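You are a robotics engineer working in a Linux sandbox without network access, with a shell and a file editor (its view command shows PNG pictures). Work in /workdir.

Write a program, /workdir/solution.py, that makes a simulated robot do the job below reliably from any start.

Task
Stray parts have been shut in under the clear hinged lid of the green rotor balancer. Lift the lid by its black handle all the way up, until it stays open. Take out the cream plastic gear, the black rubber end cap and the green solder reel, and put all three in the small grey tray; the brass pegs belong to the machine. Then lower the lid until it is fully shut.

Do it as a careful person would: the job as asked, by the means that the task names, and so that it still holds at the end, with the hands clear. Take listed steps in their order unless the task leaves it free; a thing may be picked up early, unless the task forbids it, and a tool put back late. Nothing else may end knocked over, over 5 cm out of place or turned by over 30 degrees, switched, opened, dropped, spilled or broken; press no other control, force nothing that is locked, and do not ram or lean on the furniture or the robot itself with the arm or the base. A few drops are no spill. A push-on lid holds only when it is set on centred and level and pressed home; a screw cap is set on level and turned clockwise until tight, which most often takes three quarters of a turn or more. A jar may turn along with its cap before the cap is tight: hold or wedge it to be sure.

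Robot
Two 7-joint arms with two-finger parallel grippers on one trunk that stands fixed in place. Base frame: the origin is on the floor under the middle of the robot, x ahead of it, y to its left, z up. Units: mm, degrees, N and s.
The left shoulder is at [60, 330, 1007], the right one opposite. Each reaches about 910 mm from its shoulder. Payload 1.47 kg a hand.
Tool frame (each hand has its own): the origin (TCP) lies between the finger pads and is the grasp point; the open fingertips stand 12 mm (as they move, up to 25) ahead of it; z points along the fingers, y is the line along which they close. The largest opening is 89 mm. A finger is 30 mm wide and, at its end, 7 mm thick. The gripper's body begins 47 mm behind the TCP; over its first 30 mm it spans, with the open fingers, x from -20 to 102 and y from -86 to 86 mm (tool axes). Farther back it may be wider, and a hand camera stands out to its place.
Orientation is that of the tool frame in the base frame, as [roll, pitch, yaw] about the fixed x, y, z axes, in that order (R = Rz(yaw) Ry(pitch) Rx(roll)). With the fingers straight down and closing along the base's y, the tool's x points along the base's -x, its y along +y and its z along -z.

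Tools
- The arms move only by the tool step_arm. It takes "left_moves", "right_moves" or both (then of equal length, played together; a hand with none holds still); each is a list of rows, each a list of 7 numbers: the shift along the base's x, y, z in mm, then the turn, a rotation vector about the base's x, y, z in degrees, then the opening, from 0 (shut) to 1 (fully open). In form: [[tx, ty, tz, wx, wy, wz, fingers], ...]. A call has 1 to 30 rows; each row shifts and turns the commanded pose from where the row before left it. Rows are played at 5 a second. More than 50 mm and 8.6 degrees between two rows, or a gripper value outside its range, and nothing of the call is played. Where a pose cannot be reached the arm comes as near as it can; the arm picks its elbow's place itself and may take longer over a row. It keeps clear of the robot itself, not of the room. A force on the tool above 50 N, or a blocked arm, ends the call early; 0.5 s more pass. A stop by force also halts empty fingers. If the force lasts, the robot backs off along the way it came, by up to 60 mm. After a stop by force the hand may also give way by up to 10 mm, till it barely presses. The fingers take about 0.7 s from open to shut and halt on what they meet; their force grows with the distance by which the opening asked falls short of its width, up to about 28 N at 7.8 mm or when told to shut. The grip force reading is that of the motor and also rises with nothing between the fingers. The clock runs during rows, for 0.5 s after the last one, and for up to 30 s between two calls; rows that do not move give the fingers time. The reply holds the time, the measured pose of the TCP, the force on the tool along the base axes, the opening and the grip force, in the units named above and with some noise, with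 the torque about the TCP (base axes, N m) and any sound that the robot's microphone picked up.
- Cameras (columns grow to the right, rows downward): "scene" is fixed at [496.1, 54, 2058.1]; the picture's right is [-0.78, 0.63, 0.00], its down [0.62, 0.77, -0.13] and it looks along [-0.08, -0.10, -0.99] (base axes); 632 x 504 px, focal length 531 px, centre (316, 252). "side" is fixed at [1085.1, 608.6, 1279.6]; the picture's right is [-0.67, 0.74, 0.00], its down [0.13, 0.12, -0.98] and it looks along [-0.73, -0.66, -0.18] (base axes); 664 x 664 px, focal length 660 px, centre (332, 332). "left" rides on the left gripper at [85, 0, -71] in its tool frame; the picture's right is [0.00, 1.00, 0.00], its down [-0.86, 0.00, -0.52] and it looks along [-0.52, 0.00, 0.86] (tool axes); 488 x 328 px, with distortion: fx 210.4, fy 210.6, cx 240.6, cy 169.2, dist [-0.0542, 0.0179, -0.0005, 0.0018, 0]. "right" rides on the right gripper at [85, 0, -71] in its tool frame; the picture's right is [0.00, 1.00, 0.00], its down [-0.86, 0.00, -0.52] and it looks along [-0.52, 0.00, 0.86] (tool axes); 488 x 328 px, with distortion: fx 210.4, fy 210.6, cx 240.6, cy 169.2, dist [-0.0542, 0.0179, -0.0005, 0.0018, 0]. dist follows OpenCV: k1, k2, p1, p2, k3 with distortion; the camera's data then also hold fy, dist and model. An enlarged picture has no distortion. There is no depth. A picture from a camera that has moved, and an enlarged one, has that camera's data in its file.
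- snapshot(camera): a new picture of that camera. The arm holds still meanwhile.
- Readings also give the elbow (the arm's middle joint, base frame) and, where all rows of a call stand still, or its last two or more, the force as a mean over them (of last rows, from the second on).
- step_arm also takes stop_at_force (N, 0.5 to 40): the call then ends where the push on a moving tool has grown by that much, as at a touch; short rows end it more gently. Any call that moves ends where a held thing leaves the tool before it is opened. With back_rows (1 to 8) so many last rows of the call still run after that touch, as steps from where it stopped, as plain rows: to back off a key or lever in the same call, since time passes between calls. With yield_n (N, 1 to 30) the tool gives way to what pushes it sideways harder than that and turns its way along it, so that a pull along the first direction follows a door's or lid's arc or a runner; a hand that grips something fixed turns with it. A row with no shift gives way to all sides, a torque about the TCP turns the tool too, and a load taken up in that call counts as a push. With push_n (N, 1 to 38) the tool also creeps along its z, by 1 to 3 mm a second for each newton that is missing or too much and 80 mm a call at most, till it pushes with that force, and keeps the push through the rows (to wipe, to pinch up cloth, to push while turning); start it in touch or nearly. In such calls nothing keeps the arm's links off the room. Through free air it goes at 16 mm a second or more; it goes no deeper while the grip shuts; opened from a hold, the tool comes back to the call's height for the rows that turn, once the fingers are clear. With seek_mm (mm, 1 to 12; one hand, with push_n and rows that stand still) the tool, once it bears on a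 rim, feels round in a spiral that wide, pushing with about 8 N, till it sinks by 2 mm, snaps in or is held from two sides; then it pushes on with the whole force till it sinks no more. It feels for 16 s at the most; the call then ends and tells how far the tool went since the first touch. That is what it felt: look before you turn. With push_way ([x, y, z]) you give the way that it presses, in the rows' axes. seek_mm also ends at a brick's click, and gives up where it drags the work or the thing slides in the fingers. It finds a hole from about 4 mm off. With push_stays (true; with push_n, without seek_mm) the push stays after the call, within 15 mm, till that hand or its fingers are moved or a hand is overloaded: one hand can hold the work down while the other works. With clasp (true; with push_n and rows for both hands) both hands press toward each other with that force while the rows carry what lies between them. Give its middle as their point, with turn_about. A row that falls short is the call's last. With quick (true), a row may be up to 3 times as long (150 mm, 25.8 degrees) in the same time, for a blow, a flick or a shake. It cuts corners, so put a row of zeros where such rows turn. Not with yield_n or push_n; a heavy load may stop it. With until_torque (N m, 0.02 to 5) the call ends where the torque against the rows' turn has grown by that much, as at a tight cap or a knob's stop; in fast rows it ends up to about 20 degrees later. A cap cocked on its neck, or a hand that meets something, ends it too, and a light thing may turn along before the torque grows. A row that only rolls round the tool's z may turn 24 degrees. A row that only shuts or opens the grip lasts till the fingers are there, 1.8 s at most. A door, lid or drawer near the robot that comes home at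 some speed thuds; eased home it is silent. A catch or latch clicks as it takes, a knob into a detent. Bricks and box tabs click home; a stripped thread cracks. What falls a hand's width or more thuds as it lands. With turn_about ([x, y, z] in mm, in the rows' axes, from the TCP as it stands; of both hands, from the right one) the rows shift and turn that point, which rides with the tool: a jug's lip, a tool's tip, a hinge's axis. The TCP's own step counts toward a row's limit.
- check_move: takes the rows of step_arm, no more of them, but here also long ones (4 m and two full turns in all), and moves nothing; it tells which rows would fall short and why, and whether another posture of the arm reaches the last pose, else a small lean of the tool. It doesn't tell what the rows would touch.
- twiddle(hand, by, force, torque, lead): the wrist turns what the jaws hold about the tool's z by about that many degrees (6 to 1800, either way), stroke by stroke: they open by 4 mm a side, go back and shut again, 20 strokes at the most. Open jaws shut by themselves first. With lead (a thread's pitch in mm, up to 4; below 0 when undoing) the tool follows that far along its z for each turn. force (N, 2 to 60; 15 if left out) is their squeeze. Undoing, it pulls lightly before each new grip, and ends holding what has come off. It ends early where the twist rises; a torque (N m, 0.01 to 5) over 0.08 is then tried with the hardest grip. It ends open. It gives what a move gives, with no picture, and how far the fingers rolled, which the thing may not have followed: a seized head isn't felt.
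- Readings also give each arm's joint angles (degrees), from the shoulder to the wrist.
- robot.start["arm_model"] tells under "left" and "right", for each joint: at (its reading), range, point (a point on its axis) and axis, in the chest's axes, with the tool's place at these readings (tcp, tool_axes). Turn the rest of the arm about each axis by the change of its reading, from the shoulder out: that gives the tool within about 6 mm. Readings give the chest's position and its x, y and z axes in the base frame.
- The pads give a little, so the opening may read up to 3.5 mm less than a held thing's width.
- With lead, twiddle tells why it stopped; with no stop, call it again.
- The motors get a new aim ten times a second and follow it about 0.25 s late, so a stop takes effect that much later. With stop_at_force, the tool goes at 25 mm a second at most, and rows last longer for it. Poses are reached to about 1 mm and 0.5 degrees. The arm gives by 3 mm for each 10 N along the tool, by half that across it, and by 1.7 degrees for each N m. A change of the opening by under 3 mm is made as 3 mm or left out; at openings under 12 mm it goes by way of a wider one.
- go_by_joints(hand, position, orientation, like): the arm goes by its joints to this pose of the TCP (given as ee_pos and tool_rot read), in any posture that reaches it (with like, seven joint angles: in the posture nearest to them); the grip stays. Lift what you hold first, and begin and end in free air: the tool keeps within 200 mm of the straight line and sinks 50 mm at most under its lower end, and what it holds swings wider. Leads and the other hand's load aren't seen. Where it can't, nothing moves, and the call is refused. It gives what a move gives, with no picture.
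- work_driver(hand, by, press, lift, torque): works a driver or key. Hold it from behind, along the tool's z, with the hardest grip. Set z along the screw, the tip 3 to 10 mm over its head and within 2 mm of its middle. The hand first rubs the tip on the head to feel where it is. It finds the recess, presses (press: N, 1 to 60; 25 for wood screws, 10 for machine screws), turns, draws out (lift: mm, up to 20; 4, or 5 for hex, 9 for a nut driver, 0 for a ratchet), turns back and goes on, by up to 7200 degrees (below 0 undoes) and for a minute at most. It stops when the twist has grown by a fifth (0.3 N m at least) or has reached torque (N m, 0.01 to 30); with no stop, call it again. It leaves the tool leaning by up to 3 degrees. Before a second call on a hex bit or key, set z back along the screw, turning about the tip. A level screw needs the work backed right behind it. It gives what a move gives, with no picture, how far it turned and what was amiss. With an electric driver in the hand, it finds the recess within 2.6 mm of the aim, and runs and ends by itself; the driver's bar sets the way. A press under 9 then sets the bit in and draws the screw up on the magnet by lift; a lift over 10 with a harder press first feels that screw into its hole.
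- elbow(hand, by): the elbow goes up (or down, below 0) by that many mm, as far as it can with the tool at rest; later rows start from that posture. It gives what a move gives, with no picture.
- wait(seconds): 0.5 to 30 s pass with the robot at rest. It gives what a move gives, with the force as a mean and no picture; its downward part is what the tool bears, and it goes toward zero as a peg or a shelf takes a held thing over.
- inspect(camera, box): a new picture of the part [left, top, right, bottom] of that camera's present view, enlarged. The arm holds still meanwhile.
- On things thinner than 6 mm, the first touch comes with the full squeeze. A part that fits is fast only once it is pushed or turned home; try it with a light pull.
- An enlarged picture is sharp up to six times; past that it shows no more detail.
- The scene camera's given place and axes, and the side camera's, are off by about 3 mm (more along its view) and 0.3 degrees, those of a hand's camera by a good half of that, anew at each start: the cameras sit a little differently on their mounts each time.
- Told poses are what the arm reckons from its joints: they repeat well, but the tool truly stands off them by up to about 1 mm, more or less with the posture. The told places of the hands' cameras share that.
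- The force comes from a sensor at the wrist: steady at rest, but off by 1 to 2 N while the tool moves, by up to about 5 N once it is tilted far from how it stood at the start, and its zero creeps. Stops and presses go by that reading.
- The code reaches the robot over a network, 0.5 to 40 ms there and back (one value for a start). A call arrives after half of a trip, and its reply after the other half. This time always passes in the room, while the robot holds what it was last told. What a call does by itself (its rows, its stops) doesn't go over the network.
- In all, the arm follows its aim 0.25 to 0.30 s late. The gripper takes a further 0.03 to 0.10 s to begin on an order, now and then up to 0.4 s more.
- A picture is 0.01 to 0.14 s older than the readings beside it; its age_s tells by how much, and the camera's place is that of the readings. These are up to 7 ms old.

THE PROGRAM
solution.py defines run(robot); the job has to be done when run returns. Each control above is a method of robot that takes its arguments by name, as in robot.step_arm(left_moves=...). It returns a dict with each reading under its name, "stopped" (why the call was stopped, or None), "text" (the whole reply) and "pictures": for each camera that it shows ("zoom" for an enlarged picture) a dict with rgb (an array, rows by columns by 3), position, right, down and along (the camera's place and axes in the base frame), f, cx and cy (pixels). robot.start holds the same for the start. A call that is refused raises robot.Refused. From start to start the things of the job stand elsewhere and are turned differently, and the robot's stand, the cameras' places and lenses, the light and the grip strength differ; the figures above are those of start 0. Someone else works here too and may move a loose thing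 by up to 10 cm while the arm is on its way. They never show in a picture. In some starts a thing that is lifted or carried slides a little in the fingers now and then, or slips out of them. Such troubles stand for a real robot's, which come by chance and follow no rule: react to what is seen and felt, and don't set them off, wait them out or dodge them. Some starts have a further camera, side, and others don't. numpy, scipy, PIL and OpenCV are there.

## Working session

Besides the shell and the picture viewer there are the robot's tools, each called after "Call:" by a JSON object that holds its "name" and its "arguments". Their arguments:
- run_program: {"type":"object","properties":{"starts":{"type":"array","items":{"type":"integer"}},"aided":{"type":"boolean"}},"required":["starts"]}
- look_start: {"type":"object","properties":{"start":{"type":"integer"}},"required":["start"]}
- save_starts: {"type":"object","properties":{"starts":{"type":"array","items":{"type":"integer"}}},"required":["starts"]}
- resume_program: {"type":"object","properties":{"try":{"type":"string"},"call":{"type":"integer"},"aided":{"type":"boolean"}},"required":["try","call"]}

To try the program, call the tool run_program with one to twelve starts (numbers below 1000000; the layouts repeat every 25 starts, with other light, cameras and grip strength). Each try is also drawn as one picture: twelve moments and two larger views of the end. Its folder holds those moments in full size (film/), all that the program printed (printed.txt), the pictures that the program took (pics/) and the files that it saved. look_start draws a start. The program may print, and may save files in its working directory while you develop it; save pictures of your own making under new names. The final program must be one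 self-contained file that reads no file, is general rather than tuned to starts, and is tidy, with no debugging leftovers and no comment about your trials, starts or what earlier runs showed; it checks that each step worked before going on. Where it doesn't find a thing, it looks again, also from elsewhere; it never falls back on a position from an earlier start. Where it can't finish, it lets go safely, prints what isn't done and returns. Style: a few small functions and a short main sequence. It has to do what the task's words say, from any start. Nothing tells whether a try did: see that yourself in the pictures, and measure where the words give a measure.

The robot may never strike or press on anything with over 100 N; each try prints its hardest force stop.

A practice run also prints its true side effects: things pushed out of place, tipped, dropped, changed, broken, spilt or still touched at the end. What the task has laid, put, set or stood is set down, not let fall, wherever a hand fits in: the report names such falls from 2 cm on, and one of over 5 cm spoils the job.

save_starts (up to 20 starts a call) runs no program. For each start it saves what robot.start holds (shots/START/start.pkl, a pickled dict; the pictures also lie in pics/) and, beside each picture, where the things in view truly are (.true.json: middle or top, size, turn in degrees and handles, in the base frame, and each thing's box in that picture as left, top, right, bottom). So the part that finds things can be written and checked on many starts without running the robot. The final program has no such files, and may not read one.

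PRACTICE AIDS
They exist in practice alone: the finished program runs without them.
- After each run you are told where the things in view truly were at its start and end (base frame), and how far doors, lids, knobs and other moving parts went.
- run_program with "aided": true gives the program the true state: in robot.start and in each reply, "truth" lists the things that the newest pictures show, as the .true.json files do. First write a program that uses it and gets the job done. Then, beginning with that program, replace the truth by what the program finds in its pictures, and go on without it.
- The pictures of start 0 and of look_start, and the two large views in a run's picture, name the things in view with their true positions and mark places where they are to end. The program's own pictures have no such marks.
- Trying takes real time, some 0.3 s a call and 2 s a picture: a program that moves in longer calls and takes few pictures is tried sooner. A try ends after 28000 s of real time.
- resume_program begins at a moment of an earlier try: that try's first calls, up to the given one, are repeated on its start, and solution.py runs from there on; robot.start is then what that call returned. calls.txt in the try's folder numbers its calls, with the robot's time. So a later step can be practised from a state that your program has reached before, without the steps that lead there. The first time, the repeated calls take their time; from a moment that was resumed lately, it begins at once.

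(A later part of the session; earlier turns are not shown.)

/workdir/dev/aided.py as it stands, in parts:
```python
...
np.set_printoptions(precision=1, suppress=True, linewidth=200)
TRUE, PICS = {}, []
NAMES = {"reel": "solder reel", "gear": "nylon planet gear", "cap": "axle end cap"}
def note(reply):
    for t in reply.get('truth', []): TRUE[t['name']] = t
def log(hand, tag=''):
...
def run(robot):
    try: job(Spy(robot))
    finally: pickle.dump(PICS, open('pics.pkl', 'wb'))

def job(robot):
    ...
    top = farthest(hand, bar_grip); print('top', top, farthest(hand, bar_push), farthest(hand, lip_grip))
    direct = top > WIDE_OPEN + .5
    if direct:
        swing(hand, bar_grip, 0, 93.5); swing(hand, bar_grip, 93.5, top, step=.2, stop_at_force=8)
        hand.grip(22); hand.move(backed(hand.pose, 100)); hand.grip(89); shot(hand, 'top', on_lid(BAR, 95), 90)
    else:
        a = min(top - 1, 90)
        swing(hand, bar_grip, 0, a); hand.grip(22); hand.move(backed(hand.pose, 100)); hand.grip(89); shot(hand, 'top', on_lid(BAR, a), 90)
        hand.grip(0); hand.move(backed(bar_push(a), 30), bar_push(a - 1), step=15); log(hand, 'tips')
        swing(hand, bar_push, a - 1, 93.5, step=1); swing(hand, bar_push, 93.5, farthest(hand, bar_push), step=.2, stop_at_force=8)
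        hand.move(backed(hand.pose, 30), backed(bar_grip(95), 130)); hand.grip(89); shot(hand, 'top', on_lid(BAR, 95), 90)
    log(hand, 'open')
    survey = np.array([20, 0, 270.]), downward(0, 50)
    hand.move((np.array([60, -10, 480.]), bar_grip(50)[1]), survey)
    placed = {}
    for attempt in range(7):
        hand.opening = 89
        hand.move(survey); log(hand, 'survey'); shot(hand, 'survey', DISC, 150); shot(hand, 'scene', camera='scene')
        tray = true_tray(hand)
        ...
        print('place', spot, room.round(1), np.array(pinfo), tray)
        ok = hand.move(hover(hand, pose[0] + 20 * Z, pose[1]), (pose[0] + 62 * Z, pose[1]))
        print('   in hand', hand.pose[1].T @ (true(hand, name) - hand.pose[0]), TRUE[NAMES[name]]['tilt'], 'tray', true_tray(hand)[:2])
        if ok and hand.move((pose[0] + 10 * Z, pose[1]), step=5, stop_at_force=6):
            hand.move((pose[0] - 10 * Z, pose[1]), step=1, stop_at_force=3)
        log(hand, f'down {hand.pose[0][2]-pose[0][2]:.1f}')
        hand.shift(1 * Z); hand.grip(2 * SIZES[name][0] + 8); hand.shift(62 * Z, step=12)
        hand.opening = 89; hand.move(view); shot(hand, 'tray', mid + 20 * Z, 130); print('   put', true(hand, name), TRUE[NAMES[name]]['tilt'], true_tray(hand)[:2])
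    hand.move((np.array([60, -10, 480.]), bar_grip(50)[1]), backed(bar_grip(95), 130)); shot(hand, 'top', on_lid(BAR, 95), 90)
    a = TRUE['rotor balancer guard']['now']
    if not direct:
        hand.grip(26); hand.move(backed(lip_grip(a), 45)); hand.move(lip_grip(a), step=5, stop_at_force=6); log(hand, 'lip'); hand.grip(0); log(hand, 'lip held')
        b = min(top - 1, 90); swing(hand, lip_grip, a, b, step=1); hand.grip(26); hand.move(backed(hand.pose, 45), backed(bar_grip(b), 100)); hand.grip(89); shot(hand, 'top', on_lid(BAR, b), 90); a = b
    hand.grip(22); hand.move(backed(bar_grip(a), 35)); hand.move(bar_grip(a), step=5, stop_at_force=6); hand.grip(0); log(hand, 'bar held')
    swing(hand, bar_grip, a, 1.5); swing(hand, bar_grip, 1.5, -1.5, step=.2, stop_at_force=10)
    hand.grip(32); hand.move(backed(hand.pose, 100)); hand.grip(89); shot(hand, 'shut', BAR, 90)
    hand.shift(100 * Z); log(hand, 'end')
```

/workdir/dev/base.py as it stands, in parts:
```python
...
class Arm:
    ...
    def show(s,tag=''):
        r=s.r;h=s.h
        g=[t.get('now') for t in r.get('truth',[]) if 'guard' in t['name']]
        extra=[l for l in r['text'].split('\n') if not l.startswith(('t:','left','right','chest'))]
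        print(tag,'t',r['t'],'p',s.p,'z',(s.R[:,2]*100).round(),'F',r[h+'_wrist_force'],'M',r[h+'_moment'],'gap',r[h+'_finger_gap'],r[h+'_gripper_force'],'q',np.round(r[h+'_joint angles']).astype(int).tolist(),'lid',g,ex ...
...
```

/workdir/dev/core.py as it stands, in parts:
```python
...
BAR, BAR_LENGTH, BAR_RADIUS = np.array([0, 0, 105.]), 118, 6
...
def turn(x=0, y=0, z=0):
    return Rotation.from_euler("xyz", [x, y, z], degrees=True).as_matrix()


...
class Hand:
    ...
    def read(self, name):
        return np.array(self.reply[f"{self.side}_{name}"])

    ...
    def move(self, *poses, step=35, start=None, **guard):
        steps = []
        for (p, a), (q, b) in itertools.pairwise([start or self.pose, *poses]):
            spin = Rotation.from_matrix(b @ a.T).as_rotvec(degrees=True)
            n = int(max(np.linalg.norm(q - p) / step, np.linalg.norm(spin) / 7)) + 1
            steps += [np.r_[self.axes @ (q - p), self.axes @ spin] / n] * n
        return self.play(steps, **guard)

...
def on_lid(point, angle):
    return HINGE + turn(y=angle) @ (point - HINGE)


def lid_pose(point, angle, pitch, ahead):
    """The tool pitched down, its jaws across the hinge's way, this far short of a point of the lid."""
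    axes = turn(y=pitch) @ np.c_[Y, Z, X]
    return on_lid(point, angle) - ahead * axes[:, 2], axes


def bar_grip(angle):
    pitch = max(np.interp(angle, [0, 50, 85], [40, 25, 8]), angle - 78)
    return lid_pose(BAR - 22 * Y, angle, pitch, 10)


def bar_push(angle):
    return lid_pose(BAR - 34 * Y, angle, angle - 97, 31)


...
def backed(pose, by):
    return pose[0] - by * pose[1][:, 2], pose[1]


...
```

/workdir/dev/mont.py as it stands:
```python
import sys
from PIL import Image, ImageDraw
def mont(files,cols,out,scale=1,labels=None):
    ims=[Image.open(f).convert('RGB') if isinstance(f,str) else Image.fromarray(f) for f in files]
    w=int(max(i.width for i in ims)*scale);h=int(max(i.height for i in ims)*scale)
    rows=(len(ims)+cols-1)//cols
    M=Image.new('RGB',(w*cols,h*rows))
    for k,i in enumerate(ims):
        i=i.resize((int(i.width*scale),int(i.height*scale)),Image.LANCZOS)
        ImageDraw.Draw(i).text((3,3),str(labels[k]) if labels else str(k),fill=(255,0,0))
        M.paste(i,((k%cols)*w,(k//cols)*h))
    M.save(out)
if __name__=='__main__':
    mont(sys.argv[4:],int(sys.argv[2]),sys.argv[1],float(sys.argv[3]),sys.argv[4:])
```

Call:
{"name": "run_program", "arguments": {"starts": [8], "aided": true}}

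```text
start 8: the program ran to its end; ended at 265 s after 178 calls; force stops 0; side effects: none; picture: runs/008_start8/film.png
truly, at the start (base frame, mm): rotor balancer guard middle [680.0, -130.0, 983.0], turned to -0.0 degrees (shut 0.0, open 95.0); nylon planet gear middle [692.0, -41.0, 872.0], turned 13.0 degrees; parts tray middle [535.0, 223.0, 825.0], turned 163.0 degrees; axle end cap middle [738.0, -219.0, 878.0], turned 110.0 degrees; solder reel middle [744.0, -139.0, 881.0], turned -69.0 degrees; rotor balancer power switch middle [578.0, -379.0, 870.0], turned to -0.0 degrees (shut 0.0, open 90.0)
truly, at the end (base frame, mm): rotor balancer guard middle [680.0, -130.0, 983.0], turned to -0.0 degrees (shut 0.0, open 95.0); nylon planet gear middle [583.0, 215.0, 810.0], turned -9.0 degrees; parts tray middle [535.0, 223.0, 825.0], turned 163.0 degrees; axle end cap middle [542.0, 228.0, 817.0], turned -11.0 degrees; solder reel middle [490.0, 238.0, 819.0], turned -100.0 degrees; rotor balancer power switch middle [578.0, -379.0, 870.0], turned to -0.0 degrees (shut 0.0, open 90.0); rotor balancer spindle middle [710.0, -130.0, 860.0], turned to 0.2 degrees (shut 0.0, open 360.0); rotor balancer start button middle [583.0, -455.0, 870.0], slid to -0.0 (shut 0.0, open 4.0); rotor bench rules drawer middle [573.0, -211.0, 686.0], slid to 0.0 (shut 0.0, open 332.0)
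truly, parts that move: rotor balancer guard turns from 0 (shut) to 95 (open) degrees: -0 at the start, -0 to 94 on the way, -0 at the end; rotor balancer power switch turns from 0 (shut) to 90 (open) degrees: -0 at the start, -0 to -0 on the way, -0 at the end; rotor balancer spindle turns from 0 (shut) to 360 (open) degrees: 0 at the start, 0 to 0.2 on the way, 0.2 at the end; rotor balancer start button slides from 0 (shut) to 4 (open) mm: -0 at the start, -0 to -0 on the way, -0 at the end; rotor bench rules drawer slides from 0 (shut) to 332 (open) mm: 0 at the start, 0 to 0 on the way, 0 at the end; rotor balancer stop button slides from 0 (shut) to 4 (open) mm: -0 at the start, -0 to -0 on the way, -0 at the end; gauss meter zero button slides from 0 (shut) to 4 (open) mm: -0 at the start, -0 to -0 on the way, -0 at the end; gauss meter power switch turns from 0 (shut) to 90 (open) degrees: -0 at the start, -0 to -0 on the way, -0 at the end
and out of reach, approached as far as the arm can: row 21 (row 21: the arm is stretched; short by 9.0 mm and 0.0 degrees)']
lip t 220.3 p [292.9 -21.8 620.3] F [0.1 0.5 0.2] gap 26.0 0.0 q [9, 24, 8, 57, -54, 21, -40] lid 94.0
lip held t 221.6 p [292.3 -22.4 619.8] F [-0.3  0.7  0.3] gap 4.8 25.3 q [9, 24, 8, 57, -54, 21, -40] lid 94.0
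swing 87.0 off [ 2.1 -0.3 -0. ] t 223.9 p [246.7 -22.3 600.6] F [6.4 1.6 2. ] gap 4.8 24.6 q [16, 11, -4, 76, -87, 13, -3] lid 87.4
bar held t 236.1 p [289.5 -22.1 646.1] F [1.4 1.  2.9] gap 11.6 26.0 q [16, 29, 2, 43, -34, 32, -58] lid 87.3
swing 79.2 off [ 0.4 -0.1  2.6] t 237.8 p [234.4 -22.1 626.1] F [4.3 1.2 3.9] gap 11.6 25.9 q [18, 11, -1, 70, -41, 26, -48] lid 79.9
swing 71.5 off [-0.6 -0.3  3.9] t 239.5 p [180.4 -22.3 598.6] F [ 3.1 -0.3  4.8] gap 11.6 25.9 q [19, -1, 0, 86, -44, 26, -44] lid 72.2
swing 63.7 off [-1.9 -0.1  5.4] t 241.3 p [130.7 -22.1 564.4] F [1.6 0.8 5.9] gap 11.6 25.9 q [19, -11, 1, 100, -46, 28, -41] lid 64.5
swing 55.9 off [-3.2 -0.2  6.9] t 243.0 p [ 86.4 -22.2 523.9] F [-1.2 -0.2  6.6] gap 12.0 26.0 q [20, -20, 2, 111, -45, 29, -39] lid 56.7
swing 48.1 off [-3.9 -0.1  6.4] t 244.7 p [ 48.8 -22.1 475.9] F [-2.7 -1.2  5.4] gap 11.6 26.2 q [21, -26, 4, 122, -45, 30, -37] lid 48.8
swing 40.4 off [-3.8 -0.2  6.1] t 246.4 p [ 18.8 -22.2 423.3] F [-2.4 -1.2  5.2] gap 11.6 25.7 q [20, -32, 5, 132, -47, 28, -32] lid 40.9
swing 32.6 off [-3.9 -0.2  4.3] t 248.2 p [ -4.  -22.2 365.6] F [-2.1 -1.4  3.7] gap 11.6 25.6 q [19, -35, 7, 141, -48, 26, -28] lid 32.9
swing 24.8 off [-3.6 -0.2  3.4] t 249.9 p [-18.5 -22.2 306.2] F [-0.1 -1.   3.2] gap 11.6 26.5 q [17, -36, 9, 148, -54, 22, -20] lid 25.0
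swing 17.0 off [-3.   0.   2.9] t 251.6 p [-24.7 -22.  245.7] F [ 1.1 -0.1  2.1] gap 11.6 25.6 q [12, -33, 13, 153, -61, 16, -11] lid 17.2
swing 9.3 off [-3.3 -0.2  3.3] t 253.3 p [-23.5 -22.2 185.7] F [ 0.7 -2.4  2.8] gap 11.6 26.2 q [0, -27, 22, 154, -78, 10, 8] lid 9.4
swing 1.5 off [-3.3 -0.3  3.3] t 255.1 p [-13.8 -22.3 126.1] F [ 0.9 -0.8  2.1] gap 11.6 25.9 q [-4, -15, 27, 149, -103, 13, 32] lid 1.7
   ! ["stopped in row 12 (right hand): the force on the tool changed by as much as was asked; the commanded pose now lies on the row's line, as far along as the tool got"]
swing -1.5 off [-5.5 -0.3 13. ] t 259.0 p [-10.1 -22.3 113.1] F [0.3 1.  0.5] gap 11.6 25.5 q [-4, -12, 26, 148, -106, 14, 35] lid -0.0
end t 264.9 p [-86.5 -22.  276.9] F [0.4 0.  0.1] gap 88.7 0.0 q [30, -47, 6, 155, -41, 35, -27] lid -0.0
```

```bash
cd /workdir; cat runs/008*/printed.txt | cut -c1-230
```

```text
parked t 2.6 p [ 226.5  580.1 1289.5] F [ 0.1 -0.1 -0.3] gap 88.7 0.0 q [78, -57, -25, 68, -56, 155, -169] lid -0.0
pre t 12.2 p [-45.8 -22.1 144. ] F [0.1 0.2 0.2] gap 32.5 0.0 q [-10, -28, 33, 157, -80, 5, 14] lid -0.0
grip t 16.5 p [ -8.1 -22.  111.3] F [-0.6  0.3  0.2] gap 11.6 26.0 q [-16, -13, 38, 147, -108, 11, 38] lid -0.0
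top 88.0 94.4 96.5
swing 7.9 off [-0.4  0.  -2.8] t 18.2 p [-19.5 -22.  169.1] F [  5.6   3.  -10.4] gap 11.6 25.7 q [-11, -26, 32, 153, -76, 5, 8] lid 7.5
swing 15.8 off [-1.8 -0.1 -3.7] t 20.0 p [-23.8 -22.1 229.6] F [ -2.6   1.3 -11.9] gap 11.6 26.2 q [6, -32, 18, 154, -57, 13, -13] lid 15.2
swing 23.7 off [-3.1  0.  -2. ] t 21.7 p [-19.5 -22.  292.4] F [ -7.2   0.5 -10.5] gap 11.6 25.5 q [14, -36, 12, 149, -49, 21, -24] lid 23.3
swing 31.6 off [-4.4  0.  -0.7] t 23.4 p [ -6.7 -22.  353.5] F [-8.6 -0.5 -9. ] gap 11.6 26.1 q [17, -36, 9, 142, -45, 25, -30] lid 31.3
swing 39.5 off [-5.1 -0.   0.3] t 25.1 p [ 14.7 -22.  411.7] F [-9.2 -1.  -8.4] gap 11.6 26.0 q [18, -32, 7, 133, -42, 29, -35] lid 39.3
swing 47.5 off [-5.4 -0.1  1.7] t 26.9 p [ 44.4 -22.1 466.7] F [-8.3 -0.6 -7.4] gap 11.6 26.1 q [18, -27, 6, 123, -41, 30, -40] lid 47.3
swing 55.4 off [-5.7 -0.   2.5] t 28.6 p [ 81.1 -22.  516.3] F [-6.6 -0.5 -6.6] gap 11.6 25.7 q [17, -20, 5, 112, -42, 30, -42] lid 55.4
swing 63.3 off [-6.2 -0.1  2.7] t 30.3 p [124.  -22.1 559.6] F [-7.4 -0.1 -6.5] gap 11.6 26.0 q [16, -12, 5, 101, -42, 29, -44] lid 63.4
swing 71.2 off [-5.9  0.   3. ] t 32.0 p [173.4 -22.  596.5] F [-7.  -0.2 -6.4] gap 11.6 25.8 q [15, -2, 4, 87, -42, 29, -46] lid 71.4
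swing 79.1 off [-5.2 -0.1  2.1] t 33.8 p [227.9 -22.1 625.1] F [-6.1  0.2 -6.3] gap 12.0 25.5 q [14, 10, 4, 71, -41, 27, -49] lid 79.4
swing 87.0 off [-4.8 -0.   1.8] t 35.5 p [285.8 -22.  647. ] F [-6.1  0.4 -7.1] gap 11.6 26.2 q [14, 28, 6, 42, -36, 34, -58] lid 87.4
tips t 44.4 p [261.8 -34.1 634.9] F [-0.3  0.2  0.3] gap 0.0 21.4 q [16, 16, -6, 65, -102, 10, 11] lid 87.4
swing 93.5 off [-2.7  0.4  0.9] t 46.9 p [316.1 -33.6 655. ] F [-6.7  0.3 -2.1] gap 0.0 21.2 q [8, 35, 12, 39, -57, 20, -43] lid 93.0
swing 94.4 off [-2.1  0.2  1.2] t 48.8 p [323.6 -33.8 657. ] F [-6.7  1.  -2.4] gap 0.0 20.8 q [9, 42, 14, 28, -52, 24, -51] lid 94.0
   ! ['right hand out of reach, approached as far as the arm can: row 4 (row 4: the arm is stretched; short by 9.0 mm and 2.0 degrees)']
open t 52.0 p [235.8 -23.2 691.6] F [0.1 0.4 0.1] gap 88.3 0.0 q [15, 33, 19, 22, -40, 55, -67] lid 94.0
survey t 58.5 p [ 19.7  -0.3 269.8] F [0.  0.6 0.1] gap 88.3 0.0 q [-16, -31, 42, 144, -9, 15, 37] lid 94.0
reel {'name': 'solder reel', 'centre': [744.0, -139.0, 881.0], 'size': [56.0, 53.0, 30.0], 'yaw': -69.0, 'tilt': 0, 'foot_top_z': [866.0, 896.0]} grasp 17.7 70 [-4. 20.  0.  0.]
near t 66.0 p [248.5  -9.4  98.7] F [ 0.1 -0.1  0.2] gap 69.5 0.1 q [-11, 43, 37, 82, -36, 46, 24] lid 94.0
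   ! ["stopped in row 14 (right hand): the force on the tool changed by as much as was asked; the commanded pose now lies on the row's line, as far along as the tool got"]
touch -5.7 t 70.3 p [248.6  -9.1  88.4] F [-0.4  0.   0.4] gap 69.5 0.5 q [-11, 43, 36, 82, -36, 44, 25] lid 94.0
eased 0.9 t 71.4 p [248.1  -9.3  95. ] F [ 0.1  0.  -0.5] gap 69.5 0.1 q [-11, 43, 37, 82, -36, 45, 24] lid 94.0
gripped t 72.7 p [248.1  -9.3  95.1] F [ 0.   0.3 -0.1] gap 55.3 25.9 q [-11, 43, 37, 82, -36, 45, 24] lid 94.0
lifted t 74.4 p [248.8  -9.7 130.1] F [ 0.3  0.1 -1. ] gap 55.3 25.6 q [-11, 41, 38, 80, -34, 49, 22] lid 94.0
   in hand [-0.8  0.2 14.7] [-1.2  0.  14.6] 0
view t 78.2 p [-22.9 277.5 189.5] F [ 0.   0.  -1.2] gap 55.3 26.1 q [-3, 17, 55, 115, -32, 22, 23] lid 94.0
place [ -2.9 367.   19. ] 6.9 [-70.  20.] Solid(x=np.float64(43.0), y=np.float64(353.0), half_x=np.float64(95.0), half_y=np.float64(70.0), top=50, bottom=0, yaw=163.0, corner=28, wall=13)
   in hand [-1.4 -0.1 13.7] 0 tray (np.float64(43.0), np.float64(353.0))
   ! ["stopped in row 15 (right hand): the force on the tool changed by as much as was asked; the commanded pose now lies on the row's line, as far along as the tool got"]
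down 0.0 t 89.9 p [ -5.8 369.5  33.1] F [0.  0.2 0.3] gap 55.3 25.7 q [46, 59, 26, 56, -44, 71, 96] lid 94.0
   put [ -2. 368.  19.] 0 (np.float64(43.0), np.float64(353.0))
survey t 100.5 p [ 20.    0.2 270.6] F [ 0.   0.3 -0.2] gap 88.7 0.1 q [-18, -32, 44, 144, -4, 14, 34] lid 94.0
gear {'name': 'nylon planet gear', 'centre': [692.0, -41.0, 872.0], 'size': [48.0, 48.0, 12.0], 'yaw': 13.0, 'tilt': 0, 'foot_top_z': [866.0, 878.0]} grasp 27.7 64 [-4. 20.  0.  0.]
near t 108.0 p [195.8  88.   99.8] F [ 0.2 -0.2  0. ] gap 64.0 0.0 q [-9, 42, 45, 87, -42, 46, 28] lid 94.0
   ! ["stopped in row 13 (right hand): the force on the tool changed by as much as was asked; the commanded pose now lies on the row's line, as far along as the tool got"]
touch -4.9 t 112.2 p [195.8  87.6  90. ] F [-0.2 -0.3  0.7] gap 64.0 0.1 q [-8, 43, 44, 88, -43, 45, 29] lid 94.0
eased 0.3 t 113.3 p [195.8  87.4  95.2] F [ 0.2 -0.2  0.3] gap 64.0 0.1 q [-8, 42, 44, 87, -42, 45, 28] lid 94.0
gripped t 114.8 p [195.9  87.1  94.8] F [ 0.3 -0.1  0. ] gap 47.7 25.8 q [-8, 42, 44, 87, -42, 45, 29] lid 94.0
lifted t 116.6 p [195.7  87.8 130.9] F [ 0.  -0.1  0. ] gap 47.7 25.8 q [-8, 40, 46, 85, -40, 49, 26] lid 94.0
   in hand [-3.7  0.3 23. ] [-3.6 -0.  23. ] 0
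view t 120.1 p [-22.2 276.4 189.3] F [ 0.   0.1 -0.3] gap 47.7 25.8 q [-8, 20, 61, 114, -38, 25, 26] lid 94.0
place [ 90.7 344.7  10. ] 7.7 [-50.  20.] Solid(x=np.float64(43.0), y=np.float64(353.0), half_x=np.float64(95.0), half_y=np.float64(70.0), top=50, bottom=0, yaw=163.0, corner=28, wall=13)
   in hand [-3.3 -0.4 23. ] 0 tray (np.float64(43.0), np.float64(353.0))
   ! ["stopped in row 14 (right hand): the force on the tool changed by as much as was asked; the commanded pose now lies on the row's line, as far along as the tool got"]
down -0.0 t 130.9 p [ 86.2 345.7  32.8] F [0.1 0.1 0.4] gap 47.7 26.4 q [38, 63, 28, 51, -46, 63, 69] lid 94.0
   put [ 91. 345.  10.] 0 (np.float64(43.0), np.float64(353.0))
survey t 140.8 p [ 19.8   0.4 269.6] F [0.1 0.3 0.2] gap 88.3 0.0 q [-21, -33, 46, 144, 1, 15, 30] lid 94.0
cap {'name': 'axle end cap', 'centre': [738.0, -219.0, 878.0], 'size': [26.0, 26.0, 24.0], 'yaw': 110.0, 'tilt': 0, 'foot_top_z': [866.0, 890.0]} grasp 9.0 42 [-4. 20.  0.  0.]
near t 149.2 p [241.6 -89.4 101.7] F [-0.2  0.3  0.4] gap 41.6 0.0 q [-21, 38, 39, 90, -36, 43, 26] lid 94.0
   ! ["stopped in row 12 (right hand): the force on the tool changed by as much as was asked; the commanded pose now lies on the row's line, as far along as the tool got"]
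touch -3.3 t 153.1 p [241.9 -89.7  93.4] F [0.  0.  0.6] gap 42.0 0.1 q [-21, 39, 39, 90, -37, 42, 26] lid 94.0
eased 0.2 t 154.2 p [241.3 -89.7  96.9] F [0.3 0.1 0.1] gap 42.0 0.0 q [-21, 38, 39, 90, -37, 42, 26] lid 94.0
gripped t 155.5 p [241.3 -89.7  97. ] F [0.1 0.1 0.3] gap 17.7 25.3 q [-21, 38, 39, 90, -37, 42, 26] lid 94.0
lifted t 157.2 p [241.5 -89.4 131.8] F [ 0.2  0.  -0.1] gap 17.7 25.4 q [-21, 36, 40, 88, -34, 46, 24] lid 94.0
   in hand [-2.2 -0.  19.2] [-2.  -0.  19.5] 0
   ! ['stopped in row 9 (right hand): the held thing left the tool; the commanded pose is now the measured one']
view t 160.3 p [104.   95.8 177.6] F [0.2 0.1 0.1] gap 0.0 18.6 q [-30, 20, 62, 114, -24, 29, 6] lid 94.0
LOST {'name': 'axle end cap', 'centre': [721.0, -199.0, 879.0], 'size': [26.0, 26.0, 24.0], 'yaw': 18.0, 'tilt': 122, 'foot_top_z': [857.0, 901.0]}
survey t 166.8 p [ 20.2   0.2 270.5] F [0.  0.5 0.1] gap 88.3 0.0 q [-29, -39, 56, 143, 25, 16, 12] lid 94.0
cap {'name': 'axle end cap', 'centre': [721.0, -199.0, 879.0], 'size': [26.0, 26.0, 24.0], 'yaw': 15.0, 'tilt': 122, 'foot_top_z': [858.0, 901.0]} grasp 9.6 42 [52. 20.  0.  0.]
near t 175.8 p [227.  -73.  101.6] F [0.  0.2 0.3] gap 42.0 0.0 q [-14, 38, 28, 84, 0, 50, -56] lid 94.0
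   ! ["stopped in row 12 (right hand): the force on the tool changed by as much as was asked; the commanded pose now lies on the row's line, as far along as the tool got"]
touch -4.3 t 179.6 p [226.9 -73.3  93.4] F [0.1 0.3 0.5] gap 42.0 0.0 q [-14, 38, 28, 84, 0, 49, -56] lid 94.0
eased -1.2 t 180.8 p [226.9 -73.1  96.5] F [-0.3 -0.2  0.1] gap 42.0 0.0 q [-14, 38, 28, 84, 0, 50, -56] lid 94.0
gripped t 182.1 p [226.5 -72.2  96.9] F [0.1 0.  0.2] gap 16.7 25.5 q [-15, 38, 28, 85, 0, 49, -57] lid 94.0
lifted t 183.8 p [225.9 -72.7 131.5] F [-0.1  0.1  0.3] gap 16.7 26.4 q [-15, 36, 28, 82, 1, 54, -56] lid 94.0
   in hand [ 0.8 -0.3 19. ] [-2.5  0.  18.2] 91
view t 187.7 p [-21.6 276.6 190.5] F [ 0.2 -0.2  0. ] gap 16.7 26.0 q [18, 12, 32, 115, -15, 20, 10] lid 94.0
place [ 44.8 358.7  16. ] 5.5 [-60.  20.] Solid(x=np.float64(43.0), y=np.float64(353.0), half_x=np.float64(95.0), half_y=np.float64(70.0), top=50, bottom=0, yaw=163.0, corner=28, wall=13)
   in hand [ 0.7 -0.4 19.2] 91 tray (np.float64(43.0), np.float64(353.0))
   ! ["stopped in row 13 (right hand): the force on the tool changed by as much as was asked; the commanded pose now lies on the row's line, as far along as the tool got"]
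down 0.6 t 198.8 p [ 40.5 359.3  34.5] F [0.  0.5 0.3] gap 16.7 25.5 q [50, 57, 10, 56, -30, 61, 78] lid 94.0
   put [ 50. 358.  17.] 90 (np.float64(43.0), np.float64(353.0))
survey t 208.8 p [ 20.   -0.4 269.7] F [-0.1  0.4  0.1] gap 88.3 0.0 q [0, -25, 25, 142, -34, 18, 55] lid 94.0
   ! ['right hand out of reach, approached as far as the arm can: row 21 (row 21: the arm is stretched; short by 9.0 mm and 0.0 degrees)']
lip t 220.3 p [292.9 -21.8 620.3] F [0.1 0.5 0.2] gap 26.0 0.0 q [9, 24, 8, 57, -54, 21, -40] lid 94.0
lip held t 221.6 p [292.3 -22.4 619.8] F [-0.3  0.7  0.3] gap 4.8 25.3 q [9, 24, 8, 57, -54, 21, -40] lid 94.0
swing 87.0 off [ 2.1 -0.3 -0. ] t 223.9 p [246.7 -22.3 600.6] F [6.4 1.6 2. ] gap 4.8 24.6 q [16, 11, -4, 76, -87, 13, -3] lid 87.4
bar held t 236.1 p [289.5 -22.1 646.1] F [1.4 1.  2.9] gap 11.6 26.0 q [16, 29, 2, 43, -34, 32, -58] lid 87.3
swing 79.2 off [ 0.4 -0.1  2.6] t 237.8 p [234.4 -22.1 626.1] F [4.3 1.2 3.9] gap 11.6 25.9 q [18, 11, -1, 70, -41, 26, -48] lid 79.9
swing 71.5 off [-0.6 -0.3  3.9] t 239.5 p [180.4 -22.3 598.6] F [ 3.1 -0.3  4.8] gap 11.6 25.9 q [19, -1, 0, 86, -44, 26, -44] lid 72.2
swing 63.7 off [-1.9 -0.1  5.4] t 241.3 p [130.7 -22.1 564.4] F [1.6 0.8 5.9] gap 11.6 25.9 q [19, -11, 1, 100, -46, 28, -41] lid 64.5
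swing 55.9 off [-3.2 -0.2  6.9] t 243.0 p [ 86.4 -22.2 523.9] F [-1.2 -0.2  6.6] gap 12.0 26.0 q [20, -20, 2, 111, -45, 29, -39] lid 56.7
swing 48.1 off [-3.9 -0.1  6.4] t 244.7 p [ 48.8 -22.1 475.9] F [-2.7 -1.2  5.4] gap 11.6 26.2 q [21, -26, 4, 122, -45, 30, -37] lid 48.8
swing 40.4 off [-3.8 -0.2  6.1] t 246.4 p [ 18.8 -22.2 423.3] F [-2.4 -1.2  5.2] gap 11.6 25.7 q [20, -32, 5, 132, -47, 28, -32] lid 40.9
swing 32.6 off [-3.9 -0.2  4.3] t 248.2 p [ -4.  -22.2 365.6] F [-2.1 -1.4  3.7] gap 11.6 25.6 q [19, -35, 7, 141, -48, 26, -28] lid 32.9
swing 24.8 off [-3.6 -0.2  3.4] t 249.9 p [-18.5 -22.2 306.2] F [-0.1 -1.   3.2] gap 11.6 26.5 q [17, -36, 9, 148, -54, 22, -20] lid 25.0
swing 17.0 off [-3.   0.   2.9] t 251.6 p [-24.7 -22.  245.7] F [ 1.1 -0.1  2.1] gap 11.6 25.6 q [12, -33, 13, 153, -61, 16, -11] lid 17.2
swing 9.3 off [-3.3 -0.2  3.3] t 253.3 p [-23.5 -22.2 185.7] F [ 0.7 -2.4  2.8] gap 11.6 26.2 q [0, -27, 22, 154, -78, 10, 8] lid 9.4
swing 1.5 off [-3.3 -0.3  3.3] t 255.1 p [-13.8 -22.3 126.1] F [ 0.9 -0.8  2.1] gap 11.6 25.9 q [-4, -15, 27, 149, -103, 13, 32] lid 1.7
   ! ["stopped in row 12 (right hand): the force on the tool changed by as much as was asked; the commanded pose now lies on the row's line, as far along as the tool got"]
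swing -1.5 off [-5.5 -0.3 13. ] t 259.0 p [-10.1 -22.3 113.1] F [0.3 1.  0.5] gap 11.6 25.5 q [-4, -12, 26, 148, -106, 14, 35] lid -0.0
end t 264.9 p [-86.5 -22.  276.9] F [0.4 0.  0.1] gap 88.7 0.0 q [30, -47, 6, 155, -41, 35, -27] lid -0.0
```

```bash
cd /workdir; cat > dev/show.py <<'E'
import pickle,sys,glob,re; sys.path.insert(0,'/workdir/dev')
from mont import mont
# usage: show.py cols scale regex which run...
cols,scale,rx,which=int(sys.argv[1]),float(sys.argv[2]),sys.argv[3],sys.argv[4]
ims=[];lab=[]
for r in sys.argv[5:]:
  for f in sorted(glob.glob(f'/workdir/runs/{r}*/pics.pkl')):
    for i,p in enumerate(pickle.load(open(f,'rb'))):
        if re.search(rx,p['tag']):
            q=p['zoom'] if which=='z' and p.get('zoom') else p['pic']
            ims.append(q['rgb']);lab.append(f"{f.split('/')[-2]} {i} {p['tag']}")
mont(ims,cols,'/workdir/dev/m1.png',scale,lab)
E
python3 dev/show.py 5 0.8 'bar|top|survey|hover|tray|shut' z 008
```

```text
(no output)
```

View /workdir/dev/m1.png

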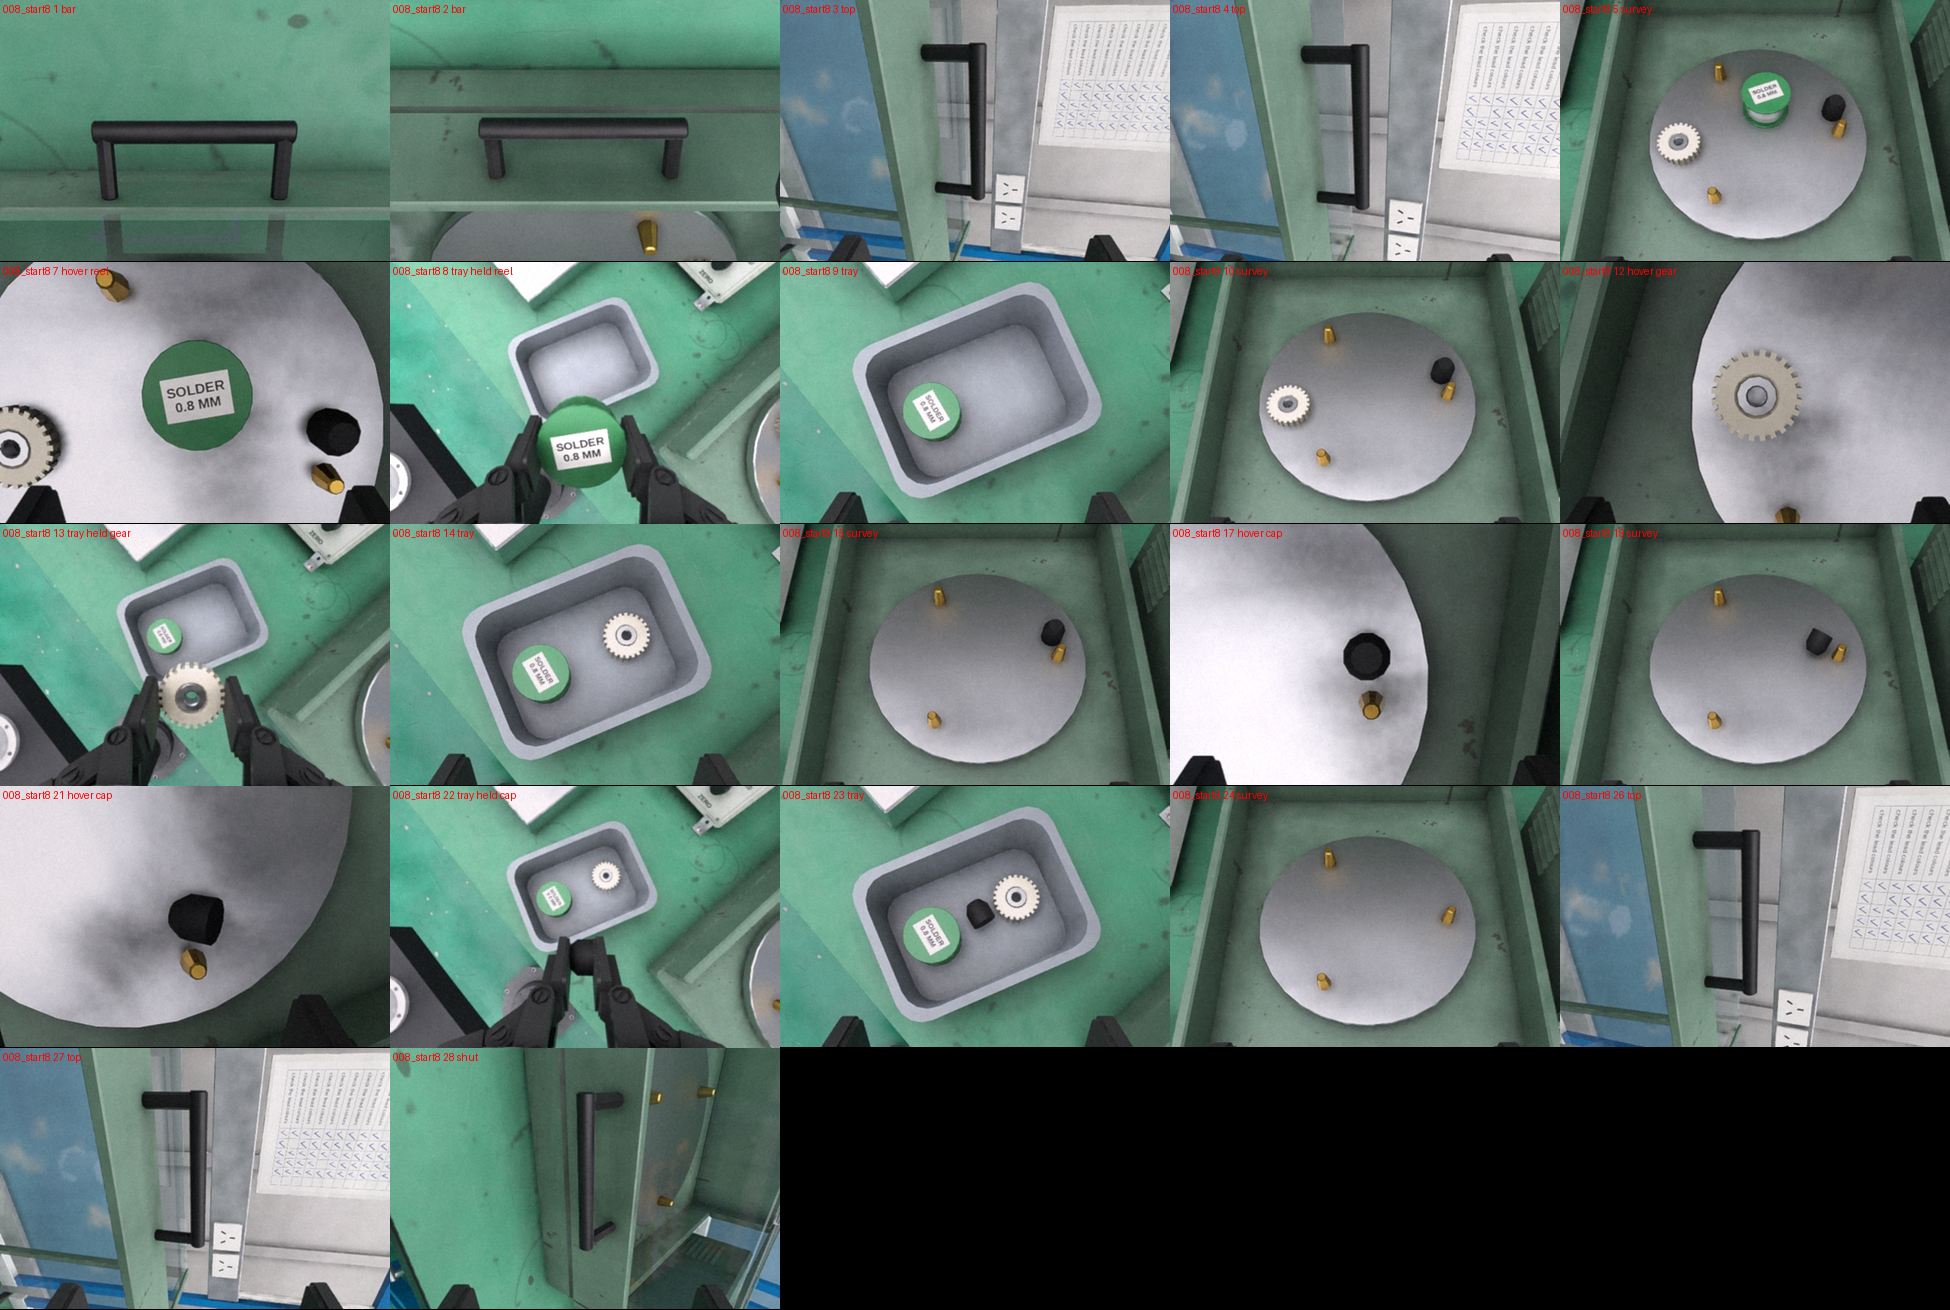

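```bash
cd /workdir; python3 - <<'E'
s=open('dev/core.py').read()
s=s.replace('''    return lid_pose(BAR - 34 * Y, angle, angle - 97, 31)''','''    axes = turn(y=-10) @ turn(z=10) @ np.c_[Z, -Y, X]
    return on_lid(BAR - 42 * Y, angle) + axes @ [4, 0, -32], axes''')
open('dev/core.py','w').write(s)
s=open('dev/aided.py').read()
s=s.replace("TRUE, PICS = {}, []","TRUE, PICS = {}, []\nimport builtins\nLOG=open('log.txt','w')\ndef print(*a): builtins.print(*a,file=LOG,flush=True)")
s=s.replace("hand.move(backed(bar_push(a), 30), bar_push(a - 1), step=15)","hand.move(backed(bar_push(a), 70)); hand.move(bar_push(a - 1), step=10)")
s=s.replace("hand.move(backed(hand.pose, 30), backed(bar_grip(95), 130))","hand.move(backed(hand.pose, 70), backed(bar_grip(88), 75))")
s=s.replace("bar_grip(50)[1]), backed(bar_grip(95), 130))","bar_grip(50)[1]), backed(bar_grip(88), 75))")
open('dev/aided.py','w').write(s)
E
cat dev/core.py dev/aided.py > solution.py
cat > dev/rect.py <<'E'
import numpy as np,cv2
def proj(p,X):
    d=X-p['position'];z=d@p['along'];a,b=d@p['right']/z,d@p['down']/z
    if 'dist' in p:
        k1,k2,p1,p2,_=p['dist'];r=a*a+b*b;f=1+k1*r+k2*r*r
        a,b=a*f+2*p1*a*b+p2*(r+2*a*a),b*f+p1*(r+2*b*b)+2*p2*a*b
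    return p['cx']+p['f']*a,p['cy']+p.get('fy',p['f'])*b
def rect(p,c,u,v,half,s,step=10):
    n=int(2*half*s);a,b=np.meshgrid((np.arange(n)-n/2)/s,(np.arange(n)-n/2)/s)
    U,V=proj(p,np.array(c)+a[...,None]*u+b[...,None]*v)
    im=cv2.remap(p['rgb'],(U-.5).astype('f4'),(V-.5).astype('f4'),cv2.INTER_CUBIC)
    for t in range(-int(half//step)*step,int(half)+1,step):
        k=int(n/2+t*s);im[k:k+1,::3]=(255,0,0) if t==0 else (0,0,255);im[::3,k:k+1]=(255,0,0) if t==0 else (0,0,255)
    return im
E
python3 - <<'E'
import sys,pickle;sys.path.insert(0,'dev')
from rect import *;from mont import mont
P=pickle.load(open('runs/008_start8/pics.pkl','rb'))
c,s=np.cos(np.radians(163)),np.sin(np.radians(163));u,v=np.array([c,s,0]),np.array([s,-c,0])
X,Y=np.array([1.,0,0]),np.array([0,-1.,0])
mont([rect(P[14]['zoom'],[535,223,850],u,v,110,2.6),rect(P[14]['zoom'],[535,223,804],u,v,110,2.6),rect(P[15]['zoom'],[710,-130,866],X,Y,140,2.04),
rect(P[7]['zoom'],[744,-139,896],X,Y,40,7.15),rect(P[17]['zoom'],[738,-219,866],X,Y,40,7.15),rect(P[1]['zoom'],[492,-130,905],X,Y,70,4.08)],3,'dev/m2.png')
E
```

```text
(no output)
```

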